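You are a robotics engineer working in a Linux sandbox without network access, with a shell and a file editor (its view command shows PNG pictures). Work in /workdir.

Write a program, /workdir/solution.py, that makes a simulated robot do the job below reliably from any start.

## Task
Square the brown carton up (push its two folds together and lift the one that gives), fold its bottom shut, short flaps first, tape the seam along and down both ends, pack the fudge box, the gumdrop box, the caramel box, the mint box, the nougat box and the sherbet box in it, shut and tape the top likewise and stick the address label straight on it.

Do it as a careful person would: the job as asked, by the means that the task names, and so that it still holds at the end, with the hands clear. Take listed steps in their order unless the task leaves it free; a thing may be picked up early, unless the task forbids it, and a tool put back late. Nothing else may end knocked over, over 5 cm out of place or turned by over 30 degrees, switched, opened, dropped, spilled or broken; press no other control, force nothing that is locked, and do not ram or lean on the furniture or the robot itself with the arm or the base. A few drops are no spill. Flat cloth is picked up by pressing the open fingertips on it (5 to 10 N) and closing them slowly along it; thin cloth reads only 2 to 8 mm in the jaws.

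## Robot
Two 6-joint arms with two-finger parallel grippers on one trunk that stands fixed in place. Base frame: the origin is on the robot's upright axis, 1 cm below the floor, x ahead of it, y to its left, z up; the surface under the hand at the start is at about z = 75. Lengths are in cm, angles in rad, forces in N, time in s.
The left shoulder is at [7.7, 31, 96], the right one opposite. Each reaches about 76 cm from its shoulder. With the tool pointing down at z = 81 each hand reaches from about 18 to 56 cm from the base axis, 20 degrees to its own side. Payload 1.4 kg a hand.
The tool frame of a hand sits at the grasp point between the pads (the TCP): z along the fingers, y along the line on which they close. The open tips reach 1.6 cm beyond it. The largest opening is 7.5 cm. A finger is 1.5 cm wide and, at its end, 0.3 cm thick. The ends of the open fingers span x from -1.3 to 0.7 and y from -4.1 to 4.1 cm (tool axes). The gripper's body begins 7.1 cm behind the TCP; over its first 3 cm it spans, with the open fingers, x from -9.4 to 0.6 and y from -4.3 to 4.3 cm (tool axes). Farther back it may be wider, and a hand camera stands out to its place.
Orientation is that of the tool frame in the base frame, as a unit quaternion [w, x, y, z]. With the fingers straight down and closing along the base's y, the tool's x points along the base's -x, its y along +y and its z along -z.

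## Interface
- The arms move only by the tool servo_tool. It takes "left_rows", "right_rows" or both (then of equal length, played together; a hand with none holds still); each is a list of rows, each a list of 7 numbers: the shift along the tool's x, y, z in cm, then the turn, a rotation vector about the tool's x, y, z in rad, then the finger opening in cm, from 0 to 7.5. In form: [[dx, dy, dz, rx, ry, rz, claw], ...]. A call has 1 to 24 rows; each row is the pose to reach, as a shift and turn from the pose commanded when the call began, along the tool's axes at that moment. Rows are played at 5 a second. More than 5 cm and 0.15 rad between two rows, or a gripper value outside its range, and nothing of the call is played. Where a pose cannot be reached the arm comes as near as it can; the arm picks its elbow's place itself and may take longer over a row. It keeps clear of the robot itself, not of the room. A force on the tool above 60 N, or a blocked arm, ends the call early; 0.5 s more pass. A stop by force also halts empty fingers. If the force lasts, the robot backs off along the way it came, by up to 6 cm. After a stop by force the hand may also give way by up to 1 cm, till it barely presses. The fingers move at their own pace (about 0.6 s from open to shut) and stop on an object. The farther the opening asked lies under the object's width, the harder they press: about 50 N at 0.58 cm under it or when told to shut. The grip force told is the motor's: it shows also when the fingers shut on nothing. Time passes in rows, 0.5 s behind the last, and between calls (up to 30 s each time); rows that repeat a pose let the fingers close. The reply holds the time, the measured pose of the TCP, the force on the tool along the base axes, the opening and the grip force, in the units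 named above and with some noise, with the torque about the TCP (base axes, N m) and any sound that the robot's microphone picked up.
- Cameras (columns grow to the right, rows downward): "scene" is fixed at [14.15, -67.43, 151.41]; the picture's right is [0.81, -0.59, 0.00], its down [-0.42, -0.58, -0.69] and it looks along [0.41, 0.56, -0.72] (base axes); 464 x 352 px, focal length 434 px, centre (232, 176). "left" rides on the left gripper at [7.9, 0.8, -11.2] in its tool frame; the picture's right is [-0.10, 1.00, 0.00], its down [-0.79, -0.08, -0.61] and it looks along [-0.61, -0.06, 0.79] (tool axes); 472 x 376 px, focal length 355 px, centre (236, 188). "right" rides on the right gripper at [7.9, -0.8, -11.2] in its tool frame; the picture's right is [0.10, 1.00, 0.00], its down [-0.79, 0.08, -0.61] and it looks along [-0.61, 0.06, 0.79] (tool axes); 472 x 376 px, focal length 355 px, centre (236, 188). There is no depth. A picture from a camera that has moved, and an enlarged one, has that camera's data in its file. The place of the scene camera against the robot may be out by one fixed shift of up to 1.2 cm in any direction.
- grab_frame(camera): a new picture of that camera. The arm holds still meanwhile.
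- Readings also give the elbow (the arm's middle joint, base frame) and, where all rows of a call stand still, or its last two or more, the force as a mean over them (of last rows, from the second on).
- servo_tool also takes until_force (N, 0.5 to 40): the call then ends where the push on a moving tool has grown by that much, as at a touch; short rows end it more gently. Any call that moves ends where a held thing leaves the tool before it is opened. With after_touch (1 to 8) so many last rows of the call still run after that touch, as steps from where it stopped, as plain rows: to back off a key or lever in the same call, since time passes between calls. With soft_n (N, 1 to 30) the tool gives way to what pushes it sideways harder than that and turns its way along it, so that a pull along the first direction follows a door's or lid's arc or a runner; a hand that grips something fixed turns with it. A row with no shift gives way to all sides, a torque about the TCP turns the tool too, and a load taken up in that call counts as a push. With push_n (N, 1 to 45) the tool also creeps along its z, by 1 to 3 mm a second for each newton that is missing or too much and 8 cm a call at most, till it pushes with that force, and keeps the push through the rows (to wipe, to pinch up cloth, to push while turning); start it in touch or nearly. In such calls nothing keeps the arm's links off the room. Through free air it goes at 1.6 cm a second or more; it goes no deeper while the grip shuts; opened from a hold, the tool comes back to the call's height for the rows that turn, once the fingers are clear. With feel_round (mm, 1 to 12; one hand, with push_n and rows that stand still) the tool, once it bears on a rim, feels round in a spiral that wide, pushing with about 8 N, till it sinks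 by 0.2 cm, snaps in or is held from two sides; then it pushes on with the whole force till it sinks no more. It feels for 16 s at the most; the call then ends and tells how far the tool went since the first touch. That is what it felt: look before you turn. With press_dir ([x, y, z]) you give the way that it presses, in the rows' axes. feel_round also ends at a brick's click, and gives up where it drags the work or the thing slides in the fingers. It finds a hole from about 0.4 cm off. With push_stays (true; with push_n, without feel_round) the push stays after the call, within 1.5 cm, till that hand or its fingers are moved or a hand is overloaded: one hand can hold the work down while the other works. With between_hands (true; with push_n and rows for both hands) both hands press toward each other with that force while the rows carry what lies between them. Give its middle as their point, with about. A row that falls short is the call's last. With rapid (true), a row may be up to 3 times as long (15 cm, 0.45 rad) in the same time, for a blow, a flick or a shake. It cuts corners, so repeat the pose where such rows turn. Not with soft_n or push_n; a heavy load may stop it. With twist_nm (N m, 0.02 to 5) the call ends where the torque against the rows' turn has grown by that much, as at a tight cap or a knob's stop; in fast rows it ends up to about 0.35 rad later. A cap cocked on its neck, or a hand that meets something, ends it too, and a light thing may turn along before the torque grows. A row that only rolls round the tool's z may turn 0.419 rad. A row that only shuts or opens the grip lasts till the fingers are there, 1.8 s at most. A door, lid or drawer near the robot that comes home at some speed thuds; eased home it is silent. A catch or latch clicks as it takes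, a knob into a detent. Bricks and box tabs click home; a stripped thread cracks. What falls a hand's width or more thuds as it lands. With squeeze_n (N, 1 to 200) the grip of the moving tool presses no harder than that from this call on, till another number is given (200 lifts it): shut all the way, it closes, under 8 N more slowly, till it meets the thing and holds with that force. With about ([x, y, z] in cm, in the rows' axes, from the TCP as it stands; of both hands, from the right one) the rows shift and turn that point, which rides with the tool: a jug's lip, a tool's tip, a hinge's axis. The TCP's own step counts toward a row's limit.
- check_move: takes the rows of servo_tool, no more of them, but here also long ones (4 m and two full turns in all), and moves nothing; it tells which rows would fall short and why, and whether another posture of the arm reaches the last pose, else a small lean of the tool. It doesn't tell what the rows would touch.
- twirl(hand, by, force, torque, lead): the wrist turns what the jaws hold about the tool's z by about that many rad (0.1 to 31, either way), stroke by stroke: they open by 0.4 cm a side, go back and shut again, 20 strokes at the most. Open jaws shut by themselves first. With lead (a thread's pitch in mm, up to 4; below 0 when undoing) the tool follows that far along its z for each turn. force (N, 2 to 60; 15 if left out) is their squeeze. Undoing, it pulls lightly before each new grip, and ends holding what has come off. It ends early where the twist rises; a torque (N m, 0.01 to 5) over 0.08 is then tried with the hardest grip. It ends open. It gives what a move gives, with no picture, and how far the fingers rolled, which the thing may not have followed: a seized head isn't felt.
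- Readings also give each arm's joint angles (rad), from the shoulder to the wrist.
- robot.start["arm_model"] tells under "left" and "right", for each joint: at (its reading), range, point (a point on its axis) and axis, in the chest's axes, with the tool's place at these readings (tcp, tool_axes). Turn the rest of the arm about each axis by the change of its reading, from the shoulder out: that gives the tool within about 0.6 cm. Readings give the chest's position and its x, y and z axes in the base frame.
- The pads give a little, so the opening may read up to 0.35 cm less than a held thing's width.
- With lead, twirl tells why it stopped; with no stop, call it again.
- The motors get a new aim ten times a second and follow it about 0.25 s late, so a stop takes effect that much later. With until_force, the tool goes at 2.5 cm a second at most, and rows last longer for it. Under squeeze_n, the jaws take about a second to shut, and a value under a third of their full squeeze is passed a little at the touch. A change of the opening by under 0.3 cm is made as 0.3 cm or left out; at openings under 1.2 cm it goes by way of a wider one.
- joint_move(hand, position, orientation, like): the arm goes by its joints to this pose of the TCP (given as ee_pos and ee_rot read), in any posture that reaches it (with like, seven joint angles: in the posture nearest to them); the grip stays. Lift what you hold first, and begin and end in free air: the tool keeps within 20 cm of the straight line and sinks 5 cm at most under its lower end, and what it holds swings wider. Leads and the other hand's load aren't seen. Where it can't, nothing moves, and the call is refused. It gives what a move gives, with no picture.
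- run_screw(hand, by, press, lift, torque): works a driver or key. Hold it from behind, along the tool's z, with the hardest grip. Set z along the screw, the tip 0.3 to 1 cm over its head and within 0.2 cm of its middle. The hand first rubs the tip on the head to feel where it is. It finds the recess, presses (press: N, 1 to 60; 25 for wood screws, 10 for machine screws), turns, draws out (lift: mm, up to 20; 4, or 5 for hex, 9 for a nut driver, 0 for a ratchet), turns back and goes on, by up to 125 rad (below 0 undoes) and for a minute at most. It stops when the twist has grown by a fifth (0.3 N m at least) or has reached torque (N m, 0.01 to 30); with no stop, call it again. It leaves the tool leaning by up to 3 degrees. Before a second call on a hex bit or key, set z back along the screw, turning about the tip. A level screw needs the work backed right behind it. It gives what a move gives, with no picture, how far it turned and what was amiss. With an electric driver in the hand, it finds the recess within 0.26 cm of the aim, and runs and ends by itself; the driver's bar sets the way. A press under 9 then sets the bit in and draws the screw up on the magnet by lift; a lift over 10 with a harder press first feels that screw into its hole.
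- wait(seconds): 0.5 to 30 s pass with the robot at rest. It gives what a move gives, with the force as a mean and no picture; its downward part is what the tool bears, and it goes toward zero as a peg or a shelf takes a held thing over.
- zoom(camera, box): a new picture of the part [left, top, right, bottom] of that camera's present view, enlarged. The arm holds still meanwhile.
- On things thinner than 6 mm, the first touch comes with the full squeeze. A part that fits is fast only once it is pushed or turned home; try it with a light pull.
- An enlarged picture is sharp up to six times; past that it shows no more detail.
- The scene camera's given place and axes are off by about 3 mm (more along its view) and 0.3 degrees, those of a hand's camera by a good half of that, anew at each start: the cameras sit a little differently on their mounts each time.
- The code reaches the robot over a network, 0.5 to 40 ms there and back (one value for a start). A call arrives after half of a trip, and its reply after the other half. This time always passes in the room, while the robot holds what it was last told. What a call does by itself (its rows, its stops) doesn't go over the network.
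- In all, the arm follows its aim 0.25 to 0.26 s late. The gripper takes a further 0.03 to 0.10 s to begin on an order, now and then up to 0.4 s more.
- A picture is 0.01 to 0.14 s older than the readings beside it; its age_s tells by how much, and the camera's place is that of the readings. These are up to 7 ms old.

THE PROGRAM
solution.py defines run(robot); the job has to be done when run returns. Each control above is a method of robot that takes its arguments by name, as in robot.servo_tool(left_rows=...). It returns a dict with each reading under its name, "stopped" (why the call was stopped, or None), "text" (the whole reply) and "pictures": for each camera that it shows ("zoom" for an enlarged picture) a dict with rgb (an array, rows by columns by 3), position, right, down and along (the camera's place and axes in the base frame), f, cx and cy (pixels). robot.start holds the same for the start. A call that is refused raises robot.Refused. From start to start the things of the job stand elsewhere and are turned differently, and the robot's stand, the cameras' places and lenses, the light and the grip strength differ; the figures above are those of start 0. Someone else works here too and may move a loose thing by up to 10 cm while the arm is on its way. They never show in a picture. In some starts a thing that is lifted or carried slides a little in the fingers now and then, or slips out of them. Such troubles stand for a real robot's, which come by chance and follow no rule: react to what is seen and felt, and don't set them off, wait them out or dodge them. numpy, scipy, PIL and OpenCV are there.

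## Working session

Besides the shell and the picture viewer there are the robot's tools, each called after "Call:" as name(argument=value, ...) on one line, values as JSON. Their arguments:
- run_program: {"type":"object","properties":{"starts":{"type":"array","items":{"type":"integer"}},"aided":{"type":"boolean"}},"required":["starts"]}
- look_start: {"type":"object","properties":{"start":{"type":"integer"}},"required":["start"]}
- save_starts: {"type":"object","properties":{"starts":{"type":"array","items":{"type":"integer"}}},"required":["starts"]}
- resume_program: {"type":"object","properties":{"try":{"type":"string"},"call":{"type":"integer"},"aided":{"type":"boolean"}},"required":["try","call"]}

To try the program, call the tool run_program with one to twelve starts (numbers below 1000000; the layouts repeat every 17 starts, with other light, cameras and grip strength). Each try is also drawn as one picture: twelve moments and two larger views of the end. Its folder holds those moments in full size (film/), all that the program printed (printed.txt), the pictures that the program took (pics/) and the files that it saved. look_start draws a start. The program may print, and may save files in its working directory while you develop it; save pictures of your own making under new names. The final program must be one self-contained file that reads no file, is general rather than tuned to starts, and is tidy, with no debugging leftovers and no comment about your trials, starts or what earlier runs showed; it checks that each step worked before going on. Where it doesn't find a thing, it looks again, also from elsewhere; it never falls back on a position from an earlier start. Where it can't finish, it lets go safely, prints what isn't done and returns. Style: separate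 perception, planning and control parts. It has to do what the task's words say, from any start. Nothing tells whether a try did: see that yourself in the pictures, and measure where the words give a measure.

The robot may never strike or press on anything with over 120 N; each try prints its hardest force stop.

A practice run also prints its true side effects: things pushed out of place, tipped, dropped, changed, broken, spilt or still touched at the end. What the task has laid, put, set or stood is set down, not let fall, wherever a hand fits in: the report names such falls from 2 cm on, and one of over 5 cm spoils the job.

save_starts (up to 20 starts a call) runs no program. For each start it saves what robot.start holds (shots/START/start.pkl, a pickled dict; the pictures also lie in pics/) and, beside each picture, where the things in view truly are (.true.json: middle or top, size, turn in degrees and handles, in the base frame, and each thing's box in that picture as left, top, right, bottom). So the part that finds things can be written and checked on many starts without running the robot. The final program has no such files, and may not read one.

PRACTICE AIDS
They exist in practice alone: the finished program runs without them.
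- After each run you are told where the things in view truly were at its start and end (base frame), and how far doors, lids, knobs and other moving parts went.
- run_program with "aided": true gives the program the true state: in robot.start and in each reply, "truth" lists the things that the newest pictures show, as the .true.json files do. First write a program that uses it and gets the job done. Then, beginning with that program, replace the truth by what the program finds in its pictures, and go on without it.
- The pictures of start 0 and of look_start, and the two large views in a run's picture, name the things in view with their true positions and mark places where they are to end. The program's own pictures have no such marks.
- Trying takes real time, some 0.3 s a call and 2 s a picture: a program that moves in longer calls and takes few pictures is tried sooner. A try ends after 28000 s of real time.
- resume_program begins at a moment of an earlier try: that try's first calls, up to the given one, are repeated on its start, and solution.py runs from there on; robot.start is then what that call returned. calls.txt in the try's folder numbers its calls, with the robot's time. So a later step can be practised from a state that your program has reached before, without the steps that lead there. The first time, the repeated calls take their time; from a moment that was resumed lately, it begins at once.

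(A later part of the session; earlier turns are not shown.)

```bash
cd /workdir && wc -l src/* && ls runs | tail -30
```

```text
   151 src/a_geometry.py
   122 src/b_arm.py
   219 src/c_things.py
   230 src/d_vision.py
   100 src/d_w_calib.py
   223 src/e_find.py
   171 src/f_planning.py
   443 src/g_plans.py
   166 src/h_control.py
   217 src/i_eyes.py
   836 src/j_job.py
   154 src/z_dev.py
  3032 total
081_start14
081_start16
081_start2
081_start3
081_start4
081_start5
081_start6
081_start9
082_start12
083_start12
084_start0
084_start1
084_start11
084_start12
084_start13
084_start14
084_start15
084_start16
084_start6
084_start7
084_start8
084_start9
085_start1
085_start12
085_start6
086_start1
086_start11
086_start12
086_start3
086_start8
```

```bash
cd /workdir && cat src/h_control.py
```

```text
# =============================================================================================
# Control: driving the two arms
# =============================================================================================

class Hands:
    """Moves the tools to true poses; the arm models turn these into what the motors should read."""

    def __init__(self, robot):
        self.robot = robot
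        self.reading = dict(robot.start)
        self.ideal = {hand: Arm(hand) for hand in HANDS}
        self.arm = dict(self.ideal)
        self.order = {hand: self.read_pose(hand) for hand in HANDS}
        self.gap = dict.fromkeys(HANDS, OPEN)
        self.load = dict.fromkeys(HANDS)
        self.pinching = dict.fromkeys(HANDS, False)
        self.holding_down = dict.fromkeys(HANDS, False)
        self.adrift = set()

    def call(self, control, **arguments):
        try:
            reply = getattr(self.robot, control)(**arguments)
        except self.robot.Refused as refusal:
            raise Trouble(f'{control} was refused: {refusal}') from refusal
        self.reading.update(reply)
        return reply

    def read_pose(self, hand):
        w, x, y, z = self.reading[f'{hand}_ee_rot']
        return pose(self.reading[f'{hand}_ee_pos'], Rotation.from_quat([x, y, z, w]).as_matrix())

    def joints(self, hand):
        return self.ideal[hand].solve(self.read_pose(hand))[0]

    def ordered_joints(self, hand):
        return self.ideal[hand].solve(self.order[hand])[0]

    def tool(self, hand):
        return self.arm[hand].tool(self.joints(hand))

    def fingertip(self, hand):
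        return apply(self.tool(hand), FINGERTIP)

    def opening(self, hand):
        return self.reading[f'{hand}_finger_gap']

    def holds(self, hand):
        """Whether something thick is still between the shut fingers."""
        self.wait(1)
        return self.opening(hand) > 1

    def busy(self, hand):
        return self.pinching[hand] or self.holding_down[hand]

    def balls(self, hand):
        return self.arm[hand].balls(self.joints(hand), self.opening(hand), self.load[hand])

    def pressing(self, hand, tool, force):
        return self.arm[hand].exerting(tool, (force, FINGERTIP))

    def wait(self, seconds):
        self.call('wait', seconds=seconds)

    def move(self, step=3., turn=0.13, **goals):
        """Straight through the poses given for each hand, by at most `step` and `turn` a row."""
        corners = {hand: [self.order[hand]] for hand in goals}
        for hand, tools in goals.items():
            joints, margins = self.arm[hand].solve(np.reshape(tools, (-1, 4, 4)))
            if margins.min() < -0.08:
                raise Trouble(f'a pose is out of the {hand} arm\'s reach')
            corners[hand] += list(self.ideal[hand].tool(np.clip(joints, *JOINT_RANGE)))
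        paths = {hand: [] for hand in goals}
        for legs in zip(*(zip(poses, poses[1:]) for poses in corners.values())):
            count = 1 + int(max(max(norm(place_of(second) - place_of(first)) / step,
                                    norm(turn_between(first, second)) / turn) for first, second in legs))
            for hand, leg in zip(goals, legs):
                paths[hand] += [blend(*leg, (index + 1) / count) for index in range(count)]
        self.play(paths)

    def insist(self, **goals):
        """A move of open fingers. The robot stops it if card that was between both pads comes free; it then goes on."""
        try:
            self.move(**goals)
        except Trouble as trouble:
            if 'left the tool' not in str(trouble):
                raise
            self.move(**goals)

    def play(self, paths, **options):
        count = len(next(iter(paths.values())))
        for batch in np.array_split(np.arange(count), -(-count // 24)):
            rows = {f'{hand}_rows': [self.row(hand, path[index]) for index in batch] for hand, path in paths.items()}
            reply = self.call('servo_tool', **rows, **options)
            self.adrift.update(hand for hand in HANDS if reply['stopped'] or f'{hand} hand out of reach' in reply['text'])
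            for hand, path in paths.items():
                self.order[hand] = self.read_pose(hand) if reply['stopped'] else path[batch[-1]]
            if reply['stopped']:
                raise Trouble(f'a move was cut short ({reply["stopped"]})')

    def aim_anew(self, hand, order):
        """After a stop or a shortfall, the pose from which the robot counts its rows is not known. This sets it."""
        x, y, z, w = Rotation.from_matrix(order[:3, :3]).as_quat().tolist()
        self.order[hand] = self.read_pose(hand)
        with contextlib.suppress(Trouble):
            if not self.call('joint_move', hand=hand, position=place_of(order).tolist(), orientation=[w, x, y, z])['stopped']:
                self.order[hand] = order
                self.adrift.remove(hand)

    def row(self, hand, target):
        offset = apply(inverse(self.order[hand]), place_of(target))
        return [*offset.tolist(), *turn_between(self.order[hand], target).tolist(), float(self.gap[hand])]

    def grip(self, **gaps):
        gaps = {hand: gap for hand, gap in gaps.items() if gap != self.gap[hand]}
        if gaps:
            self.gap.update(gaps)
            self.play({hand: [self.order[hand]] for hand in gaps})

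    def grip_gently(self, hand, width, force):
        """Shut bit by bit until the pads press that hard. Small changes are only heeded by way of a wider opening."""
        gap, felt = min(OPEN, width + 1.3), 0
        while felt < force and gap > width - 1.1:
            self.gap[hand] = gap = float(gap - (0.2 if felt < 2 else 0.1))
            rows = [[0, 0, 0, 0, 0, 0, opening] for opening in (min(OPEN, gap + 0.5), gap)]
            felt = self.call('servo_tool', **{f'{hand}_rows': rows})[f'{hand}_finger_force']

    def pinch(self, hand):
        self.pinching[hand] = True
        self.grip(**{hand: 0})

    def unpinch(self, hand, clear):
        self.grip(**{hand: PINCH_GAP})
        self.pinching[hand] = False
        self.move(**{hand: clear}, step=2)

    def draw_back(self, hand, distance, way=None):
        """Along the fingers or the given way, as far as the arm can."""
        tool = self.tool(hand)
        tools = pose(np.outer(np.linspace(0, distance, 9), -tool[:3, 2] if way is None else unit(way))) @ tool
        self.move(**{hand: tools[max(0, np.cumprod(self.arm[hand].solve(tools)[1] > -0.02).sum() - 1)]}, step=2)

    def travel(self, hand, goal, room, step=4.5):
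        """To a tool pose or a posture, round whatever is in the room."""
        arm = self.arm[hand]
        if goal.ndim == 2:
            goal, margin = arm.solve(goal)
            if margin < -0.03:
                raise Trouble(f'a goal is out of the {hand} arm\'s reach')
        if hand in self.adrift:
            self.aim_anew(hand, self.read_pose(hand))
        start, goal = np.clip([self.ordered_joints(hand), goal], *JOINT_RANGE)
        if np.abs(goal - start).max() < 0.003:
            return
        room = replace(room, balls=self.balls(OTHER[hand]))
        poses = self.ideal[hand].tool(plan_route(arm, start, goal, room, self.opening(hand), self.load[hand]))
        path = [poses[0]]
        for before, after in zip(poses, poses[1:]):
            if norm(place_of(after) - place_of(path[-1])) > step or norm(turn_between(path[-1], after)) > 0.032 * step:
                path.append(before)
        self.play({hand: path[1:] + [poses[-1]]})
        if hand in self.adrift:
            if norm(place_of(poses[-1] - self.read_pose(hand))) > 4:
                raise Trouble(f'the {hand} arm fell short of its goal')
            self.aim_anew(hand, poses[-1])
```

```bash
cd /workdir && sed -n 1,420p src/j_job.py
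```

```text
# =============================================================================================
# The job
# =============================================================================================

class Worker:
    """What all steps share: the workplace, the hands and eyes, and ways to try a thing again."""

    def __init__(self, robot):
        self.place = Workplace()
        self.hands = Hands(robot)
        self.eyes = Eyes(self.hands, self.place)
        self.spot = self.packing_spot = self.top_spot = None

    def room(self, *without):
        return room_of(self.place, *without)

    def room_for(self, hand, *without):
        """The room with the other arm in it, if that has to stay where it is."""
        other = OTHER[hand]
        return replace(self.room(*without), balls=self.hands.balls(other) if self.hands.busy(other) else ())

    def give_way(self, hand, tools):
        """Take an idle hand out of the way of the other one's poses."""
        hands = self.hands
        if not hands.busy(hand) and Room(0, balls=hands.balls(hand)).apart(*hands.arm[OTHER[hand]].swept(tools)).min() < 6:
            hands.travel(hand, ASIDE[hand], self.room())

    def until(self, done, act, look=lambda: None, tries=3):
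        """Act and look until the check is met; after trouble, let go and begin again from what is then seen."""
        trouble = None
        for _ in range(tries):
            if done():
                return
            try:
                act()
            except Trouble as caught:
                trouble = caught
                print(f'Trying again: {trouble}')
                self.let_go()
            look()
        if not done():
            raise trouble or Trouble('it did not work in several tries')

    def shape(self, done, act, tries=3, **spread):
        """The same for work on the carton; `spread` tells which of its measures may turn out otherwise."""
        seen = [self.place.carton]
        self.until(lambda: done(self.place.carton), act,
                   lambda: seen.append(self.eyes.look_at_carton(or_else=seen[-1:], **spread)), tries)

    def persist(self, act):
        """The same for an action that checks itself; gives its result."""
        results = []
        self.until(lambda: results, lambda: results.append(act()))
        return results[0]

    def let_go(self, which=HANDS):
        """Stop pushing, open the fingers and draw the hands back. A hand that still carries something keeps it."""
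        hands = self.hands
        for hand in which:
            if hands.load[hand] is None:
                with contextlib.suppress(Trouble):
                    hands.move(**{hand: hands.tool(hand)})
                    if hands.opening(hand) > 0.1 or hands.pinching[hand]:
                        hands.grip(**{hand: min(OPEN, hands.opening(hand) + 3)})
                    hands.draw_back(hand, 6, UP - 2 * hands.tool(hand)[:3, 2])
                hands.pinching[hand] = hands.holding_down[hand] = False

    def hold_down(self, hand, tool, force, gap, height):
        """Come down from the height, and keep pressing at this pose."""
        hands = self.hands
        hands.grip(**{hand: gap})
        hands.travel(hand, shift(z=height) @ tool, self.room())
        hands.move(**{hand: shift(z=height - 0.5) @ tool})
        tool = pose(place_of(tool - hands.tool(hand)) * [1, 1, 0]) @ tool
        hands.holding_down[hand] = True
        hands.move(**{hand: [hands.pressing(hand, shift(z=part * height) @ tool, -share * force * UP)
                             for part, share in ((0.5, 0), (0, 0.4), (0, 1))]}, step=1)

    def lift_off(self, hand, height):
        """Stop holding something down."""
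        hands, tool = self.hands, self.hands.tool(hand)
        if hands.holding_down[hand]:
            hands.move(**{hand: tool}, step=2)
            hands.draw_back(hand, height, UP - 0.4 * tool[:3, 2])
            hands.holding_down[hand] = False

    def survey(self):
        self.eyes.survey()
        self.spot, self.top_spot = (plan_closing_spot(self.hands.arm, self.place, upright) for upright in (False, True))
        self.packing_spot = plan_packing_spot(self.hands.arm, self.place)

    def clear_hands(self):
        for hand in HANDS:
            self.hands.travel(hand, REST[hand], self.room())


class BoxHandler(Worker):
    """Moves the boxes of sweets."""
    SQUEEZE = 7.5       # the boxes are of thin card

    def room_round(self, box):
        """The light carton gets a wide berth, as a mere brush would shift it or bend a flap."""
        carton = self.place.carton
        return self.room(box, carton).plus(carton.blocks(), spare=0 if carton.lying else 1.8)

    def take_box(self, name, hand, pick, neat):
        hands, box = self.hands, self.place.boxes[name]
        hands.travel(OTHER[hand], REST[OTHER[hand]], self.room())
        hands.grip(**{hand: OPEN})
        hands.travel(hand, shift(z=5) @ pick, self.room())
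        hands.move(**{hand: shift(z=3.5) @ pick})
        lag = place_of(shift(z=3.5) @ pick - hands.tool(hand))
        if not self.eyes.still_there(hand, box, lambda view: like_box(view, name, box.place)):
            raise Trouble(f'the {name} box has been moved')
        hands.move(**{hand: pose(lag) @ pick}, step=1.2)
        hands.grip_gently(hand, box.size[1], self.SQUEEZE)
        hands.move(**{hand: shift(z=5) @ pick}, step=1.2)
        if not -1 < hands.opening(hand) - box.size[1] < (0.8 if neat else 1.6):
            hands.move(**{hand: pick}, step=1.2)
            raise Trouble(f'the {name} box is not well in the hand')

    @contextlib.contextmanager
    def carrying_box(self, name, hand, pick, load, neat):
        """After trouble on the way the box is put back or, if it has slipped out, expected under the hand."""
        hands, box = self.hands, self.place.boxes[name]
        self.take_box(name, hand, pick, neat)
        hands.load[hand] = load
        try:
            yield
        except Trouble:
            with contextlib.suppress(Trouble):
                if hands.holds(hand):
                    hands.travel(hand, shift(z=5) @ pick, self.room(box), step=3)
                    hands.move(**{hand: pick}, step=1.2)
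            x, y, _ = place_of(hands.tool(hand))
            self.place.boxes[name] = replace(box, x=x, y=y, table=self.place.table)
            raise
        finally:
            hands.load[hand] = None

    def move_box(self, name, hand, goals, merits):
        hands, place, box = self.hands, self.place, self.place.boxes[name]
        room = self.room_round(box)
        index, pick, put = plan_transfer(hands.arm[hand], box, goals, merits, room, room, OPEN, neat=False)
        with self.carrying_box(name, hand, pick, box_load(box, inverse(put) @ goals[index]), neat=False):
            hands.travel(hand, shift(z=5) @ put, self.room(box), step=3)
            hands.move(**{hand: put}, step=1.2)
            if place_of(hands.tool(hand) - put)[2] > 1.6:
                raise Trouble(f'something lies where the {name} box is to go')
        place.boxes[name] = replace(box.moved_to(goals[index]), table=goals[index][2, 3])
        hands.grip(**{hand: OPEN})
        hands.move(**{hand: shift(z=5) @ put})

    def shove_box(self, name, hand, goal, tools, press=0.):
        """With the shut fingertip, which presses down from its second pose to its third."""
        hands, (hover, first, last, *away) = self.hands, tools
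        hands.travel(OTHER[hand], REST[OTHER[hand]], self.room())
        hands.grip(**{hand: 0})
        hands.travel(hand, hover, self.room())
        self.place.boxes[name] = goal
        pull = press / 2 * unit(place_of(last - first))
        aims = [hands.pressing(hand, tool, force) for tool, force in ((first, -press * UP), (last, pull - press * UP))]
        hands.move(**{hand: [first, *aims, last, *away]}, step=0.8)

    def fetch_box(self, name, busy):
        """Bring a box to where the left hand reaches it well or, failing that, a stage nearer."""
        arms, place, box = self.hands.arm, self.place, self.eyes.look_at_box(name)
        with contextlib.suppress(NoWay):
            return self.move_box(name, 'left', *free_spots(arms['left'], box, place, busy, self.packing_room(box)))
        with contextlib.suppress(NoWay):
            return self.shove_box(name, 'left', *plan_drag(arms['left'], box, place), press=7)
        if place.carton.lying and box.table < place.table + CARD:
            with contextlib.suppress(NoWay):
                return self.move_box(name, 'right', *handover_spots(box, place.carton))
        with contextlib.suppress(NoWay):
            return self.shove_box(name, 'left', *plan_nudge(arms['left'], box, place))
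        return self.shove_box(name, 'right', *plan_nudge(arms['right'], box, place))

    def packing_room(self, box):
        """The room in which the box will be picked up for packing."""
        return self.room(box, self.place.carton).plus(self.packing_spot.blocks(), spare=3.5)

    def lies_well(self, name, busy):
        box = self.place.boxes[name]
        (_, pitch, _), _, comfort = rate_picks(self.hands.arm['left'], box, self.packing_room(box), neat=False)
        return distance_to([box], busy).min() > 0 and box.table < self.place.table + CARD and (comfort[np.abs(pitch) < 50] > 0.05).any()

    def gather_boxes(self):
        """Take the boxes off the ground that the carton will need, and bring them within the left hand's reach."""
        place, goal = self.place, plan_squaring_spot(self.place, self.spot)
        ways = [place.carton.moved_to(blend(place.carton.frame, goal.frame, part)) for part in (0, 0.3, 0.6, 1)]
        busy = busy_ground(*((way, (-21, 21), (-14.5, 14.5)) for way in ways[1:]), *((way, (-25, -21), (-5, 3)) for way in ways),
                           (goal, (-25, 5), (-16, 16)), (self.spot, (-21, 19), (-14, 14)),
                           (plan_rolling_spot(place, self.spot), (-14, 14), (-26, 11)), self.packing_area())
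        for name in 2 * sorted(BOXES, key=lambda name: norm(place.boxes[name].place - place_of(self.hands.arm['left'].base))):
            self.until(lambda: self.lies_well(name, busy), lambda: self.fetch_box(name, busy), self.eyes.check_boxes, tries=6)

    def packing_area(self):
        return self.packing_spot, (-20, 19), (-14, 11)


class Packer(BoxHandler):
    """Puts the boxes into the carton with the left hand."""

    def plan_packing(self, box, packed):
        """The hand leans toward the middle, as the open fingers are wider than the box."""
        arm, carton = self.hands.arm['left'], self.place.carton
        release, panels = box.size[1] + 0.8, carton.blocks()[:8]
        tilt, turn, closer = grid([-6, -3, 0, 3, 6, 9, 12], [0, 180], [0, 0.35, 0.7] if packed.x < 3 else [0])
        goals = (carton.frame @ packed.frame @ shift(closer, 0, 0.3 + 0.07 * np.abs(tilt))
                 @ rot_x(7 * np.sign(packed.y)) @ rot_y(tilt) @ rot_z(turn))
        room, entrance = (self.room(box, carton).plus(panels[::2], spare=0.2).plus(panels[1::2], spare=vec(0, spare, 0.3))
                          for spare in ((0.7, 1) if packed.x < 3 else (2, 2)))
        index, pick, put = plan_transfer(arm, box, goals, -0.006 * np.abs(tilt) - 0.15 * closer,
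                                         self.room_round(box), room, release, neat=True)
        load = box_load(box, inverse(put) @ goals[index])
        return pick, load, plan_entry(arm, carton, put, max(1.8, 4.4 - packed.table), entrance, release), put

    def pack_box(self, name):
        hands, place = self.hands, self.place
        box = self.eyes.look_at_box(name)
        packed = packing_place(place.carton, box)
        try:
            pick, load, entry, put = self.plan_packing(box, packed)
        except NoWay:
            self.fetch_box(name, busy_ground(self.packing_area()))
            return
        with self.carrying_box(name, 'left', pick, load, neat=True):
            hands.travel('left', entry[0], self.room(box), step=3)
            hands.move(left=entry[1:], step=1.5)
            put = pose(place_of(entry[-1] - hands.tool('left')) * [1, 1, 0.5]) @ put
            hands.move(left=put, step=0.8)
        place.boxes[name] = replace(box.moved_to(place.carton.frame @ packed.frame), table=place.table + packed.table)
        hands.grip(left=hands.opening('left') + 1)
        hands.move(left=[shift(z=2) @ put, *entry[-2::-1]], step=2)

    def pack(self, name):
        place = self.place
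        self.until(lambda: place.carton.holds(place.boxes[name]), lambda: self.pack_box(name), tries=6)
        box = place.boxes.pop(name)
        place.carton = replace(place.carton, contents=(*place.carton.contents, packing_place(place.carton, box)))
        self.eyes.look_at_carton(['left'], x=1, y=1, yaw=3)


class GunHandler(Worker):
    """Takes up the tape gun and lays it down."""
    grasp = gun_home = gun_rest = None

    def bearing_gun(self, gun_pose, force=np.zeros(3)):
        """The pose to aim at so that the sagging arm has the gun here and pushes with its roller."""
        in_tool = inverse(self.grasp)
        return self.hands.arm['right'].exerting(gun_pose @ self.grasp, (Gun.WEIGHT * UP, apply(in_tool, Gun.WEIGHT_AT)),
                                                (force, apply(in_tool, Gun.ROLLER)))

    def take_gun(self, hanging, goal):
        hands = self.hands
        hands.grip(right=OPEN)
        gun = self.eyes.look_at_gun()
        if hanging and not gun.is_near(goal, 3, 8):
            self.move_gun(goal)
            gun = self.eyes.look_at_gun()
        self.grasp = HANGING_GRASP if hanging else plan_gun_grasp(hands.arm['right'], self.room(gun), gun, goal)
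        pick = gun.own_frame @ self.grasp
        hands.travel('right', shift(z=8) @ pick, self.room())
        hands.move(right=shift(z=5) @ pick)
        if not self.eyes.still_there('right', gun, like_gun):
            raise Trouble('the tape gun has been moved')
        hands.move(right=pose(place_of(shift(z=5) @ pick - hands.tool('right'))) @ pick, step=1.5)
        hands.grip(right=0)
        if not 1.4 < hands.opening('right') < 2.8:
            raise Trouble('the tape gun is not well in the hand')
        hands.move(right=[self.bearing_gun(shift(z=up) @ gun.own_frame) for up in (1, 10)], step=1)
        hands.load['right'], self.place.gun = gun_load(self.grasp), None

    def lay_gun(self, gun):
        hands = self.hands
        hands.travel('right', self.bearing_gun(shift(z=10) @ gun.own_frame), self.room(), step=3)
        hands.move(right=[self.bearing_gun(shift(z=1) @ gun.own_frame), gun.own_frame @ self.grasp], step=1)
        hands.grip(right=6)
        hands.load['right'], self.place.gun = None, gun
        hands.move(right=shift(z=9) @ gun.own_frame @ self.grasp)

    @contextlib.contextmanager
    def carrying_gun(self, hanging, goal):
        """Take up the gun, and lay it at the goal afterwards, also after trouble."""
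        hands = self.hands
        self.persist(lambda: self.take_gun(hanging, goal))
        try:
            yield
            self.lay_gun(goal)
        except Trouble:
            self.let_go(['left'])
            if hands.load['right'] is not None and hands.holds('right'):
                hands.draw_back('right', 8, UP)
                self.lay_gun(goal)
            elif not self.place.gun:
                hands.load['right'], self.place.gun = None, goal.moved_to(hands.tool('right') @ inverse(self.grasp))
            raise

    def move_gun(self, goal):
        with self.carrying_gun(False, goal):
            pass

    def ready_gun(self):
        """Turn the gun aside so that it can be gripped for taping."""
        self.gun_home = self.eyes.look_at_gun()
        self.gun_rest = plan_gun_rest(self.hands.arm['right'], self.place, self.spot)
        self.persist(lambda: self.move_gun(self.gun_rest))

    def return_gun(self):
        self.persist(lambda: self.move_gun(self.gun_home))


class Erector(BoxHandler):
    """Squares the carton, stands it up and turns it over."""

    def squeeze_folds(self, carton, pitches, force, corner=0.):
        """Aims for both hands that push the two folds toward each other."""
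        tools = {'left': fold_touch(carton, 'left', pitches['left'], corner, -0.5),
                 'right': fold_touch(carton, 'right', pitches['right'], corner, -0.5 - 2.5 * ramp(corner, 25, 90))}
        way = unit(place_of(tools['right'] - tools['left']))
        forces = {'left': force * carton.way(1, 0, 0) - 2 * UP, 'right': -force * way}
        return {hand: self.hands.pressing(hand, tools[hand], forces[hand]) for hand in HANDS}

    def fold_pitch(self, hand, corners):
        carton = self.place.carton
        return plan_fold_pitch(self.hands.arm[hand], lambda pitch: [fold_touch(carton, hand, pitch, corner, up, 1.5)
                                                                    for corner in corners for up in (4, 0.5)], self.room(carton), 0)

    def slide_flat(self, goal):
        """Between two pads, which grip the card where the fingers' outsides would slip."""
        hands, carton = self.hands, self.place.carton
        ways = [carton.moved_to(blend(carton.frame, goal.frame, part)) for part in np.linspace(0, 1, 6)]
        stations = [(carton, 4, 1.5), (carton, -0.3, 1.5), *((way, -0.3) for way in ways), (goal, 0, 1.5), (goal, 4, 1.5)]
        paths, aims, pull = {}, {}, 2 * unit(goal.place - carton.place)
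        for hand in HANDS:
            pitch = plan_fold_pitch(hands.arm[hand], lambda pitch: [fold_clasp(way, hand, pitch, up, 1.5) for way in (carton, goal)
                                                                    for up in (4, 0.5)], self.room(carton), OPEN, 0)
            paths[hand] = [fold_clasp(way, hand, pitch, *offsets) for way, *offsets in stations]
            forces = [-3 * UP, carton.way(-6 * SIDE[hand], 0, -3), *(way.way(-7 * SIDE[hand], 0, -1.5) + pull for way in ways[1:])]
            aims[hand] = [hands.pressing(hand, tool, force) for tool, force in zip(paths[hand][1:], forces)]
        hands.grip(left=OPEN, right=OPEN)
        for hand in HANDS:
            hands.travel(hand, paths[hand][0], self.room())
        hands.move(**{hand: aims[hand][0] for hand in HANDS}, step=1.2)
        hands.move(**{hand: aims[hand][1] for hand in HANDS}, step=0.8)
        hands.move(**{hand: aims[hand][2:] for hand in HANDS}, step=0.8)
        self.place.carton = ways[-1]
        hands.move(**{hand: paths[hand][-2:] for hand in HANDS}, step=1.2)

    def unfold(self):
        """Push the folds together, lift the right one as it gives, and lead it up until the walls stand."""
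        hands, carton = self.hands, self.place.carton
        corner = carton.corner if carton.corner > 8 else 0
        pitches = {hand: self.fold_pitch(hand, (corner, 45, 90)) for hand in HANDS}
        hands.grip(left=0, right=0)
        for hand in HANDS:
            hands.travel(hand, fold_touch(carton, hand, pitches[hand], corner, 4, 1.5), self.room())
        hands.move(**{hand: fold_touch(carton, hand, pitches[hand], corner, -0.5, 1.5) for hand in HANDS}, step=1.2)
        hands.move(**self.squeeze_folds(carton, pitches, 4 if corner else 8, corner), step=1)
        if not corner:
            corner, spans = 32, []
            for force in range(8, 42, 3):
                hands.move(**self.squeeze_folds(carton, pitches, force, corner), step=1)
                spans.append(norm(hands.fingertip('left') - hands.fingertip('right')) + 0.06 * force)
                if spans[-1] < min(spans[0] - 0.6, carton.length + carton.width + 1):
                    break
        aims = [self.squeeze_folds(carton, pitches, 4, now) for now in np.linspace(corner + 3, 94, 7)]
        hands.move(**{hand: [aim[hand] for aim in aims] for hand in HANDS}, step=1.2)
        hands.wait(4)
        hands.move(right=[self.squeeze_folds(carton, pitches, 0, now)['right'] for now in (85, 70, 55)], step=1.2)
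        self.place.carton = carton.opened_to(50)
        hands.draw_back('left', 5)
        hands.draw_back('right', 5, carton.way(1, 0, 1))

    def overbend(self):
        """Lean the walls so far over that they spring back to square.

        The left hand keeps the carton from sliding until the right one can do so by pressing down on it.
        """
        hands, carton = self.hands, self.place.carton
        stations = [(carton.corner, 3, STRADDLE_GAP, 3), *((corner, 1.6, STRADDLE_GAP) for corner in np.linspace(carton.corner, 104, 4)),
                    (104, 0, STRADDLE_GAP), *((corner, 0, OPEN) for corner in (104, 114, 124, 136)), (88, 3, OPEN, 3)]
        pitch = plan_fold_pitch(hands.arm['right'], lambda pitch: [fold_straddle(carton, pitch, *station) for station in stations],
                                self.room(carton), OPEN, 5)
        hover, *tools, clear = (fold_straddle(carton, pitch, *station) for station in stations)
        rising, leaning, pitch = tools[:5], tools[5:], self.fold_pitch('left', [104])
        hands.grip(left=0, right=STRADDLE_GAP)
        hands.travel('left', fold_touch(carton, 'left', pitch, 104, 3, 2.5), self.room())
        hands.move(left=[fold_touch(carton, 'left', pitch, 104, up, 0.3) for up in (1, -0.7)], step=1.2)
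        hands.travel('right', hover, self.room())
        self.place.carton = carton.opened_to(104)
        for tool, press in zip(rising, (0, 0, 0, 0, 10)):
            hands.insist(right=hands.pressing('right', tool, carton.way(-3, 0, -press)), step=1)
        hands.gap['right'] = OPEN
        hands.insist(right=hands.pressing('right', leaning[0], carton.way(-1, 0, -12)), step=1)
        hands.draw_back('left', 8, carton.way(-1, 0, 0.7))
        hands.travel('left', ASIDE['left'], self.room())
        hands.move(right=[hands.pressing('right', tool, carton.way(-1, 0, -press)) for tool, press in zip(leaning[1:], (12, 11, 10))],
                   step=0.8)
        hands.wait(7)
        hands.move(right=[*leaning[:0:-1], clear], step=1.2)
        self.place.carton = carton.opened_to(90)

    def square_up(self):
        goal = plan_squaring_spot(self.place, self.spot)
        self.eyes.look_at_carton(x=3, y=3)
        self.shape(lambda carton: carton.is_near(goal, 2.5, 7), lambda: self.slide_flat(goal), 4, x=3, y=3)
        self.shape(lambda carton: carton.corner > 28, self.unfold, corner=15, y=3)
        self.shape(lambda carton: carton.corner > 84, self.overbend, corner=10, y=3)

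    def take_flap(self, hand, tools):
        """Begin a planned pinch; gives the poses that remain."""
        hands = self.hands
        self.give_way(OTHER[hand], tools)
        hands.grip(**{hand: PINCH_GAP})
        hands.travel(hand, tools[0], self.room())
        hands.move(**{hand: tools[1]}, step=1.5)
        hands.pinch(hand)
        return tools[2:]
```

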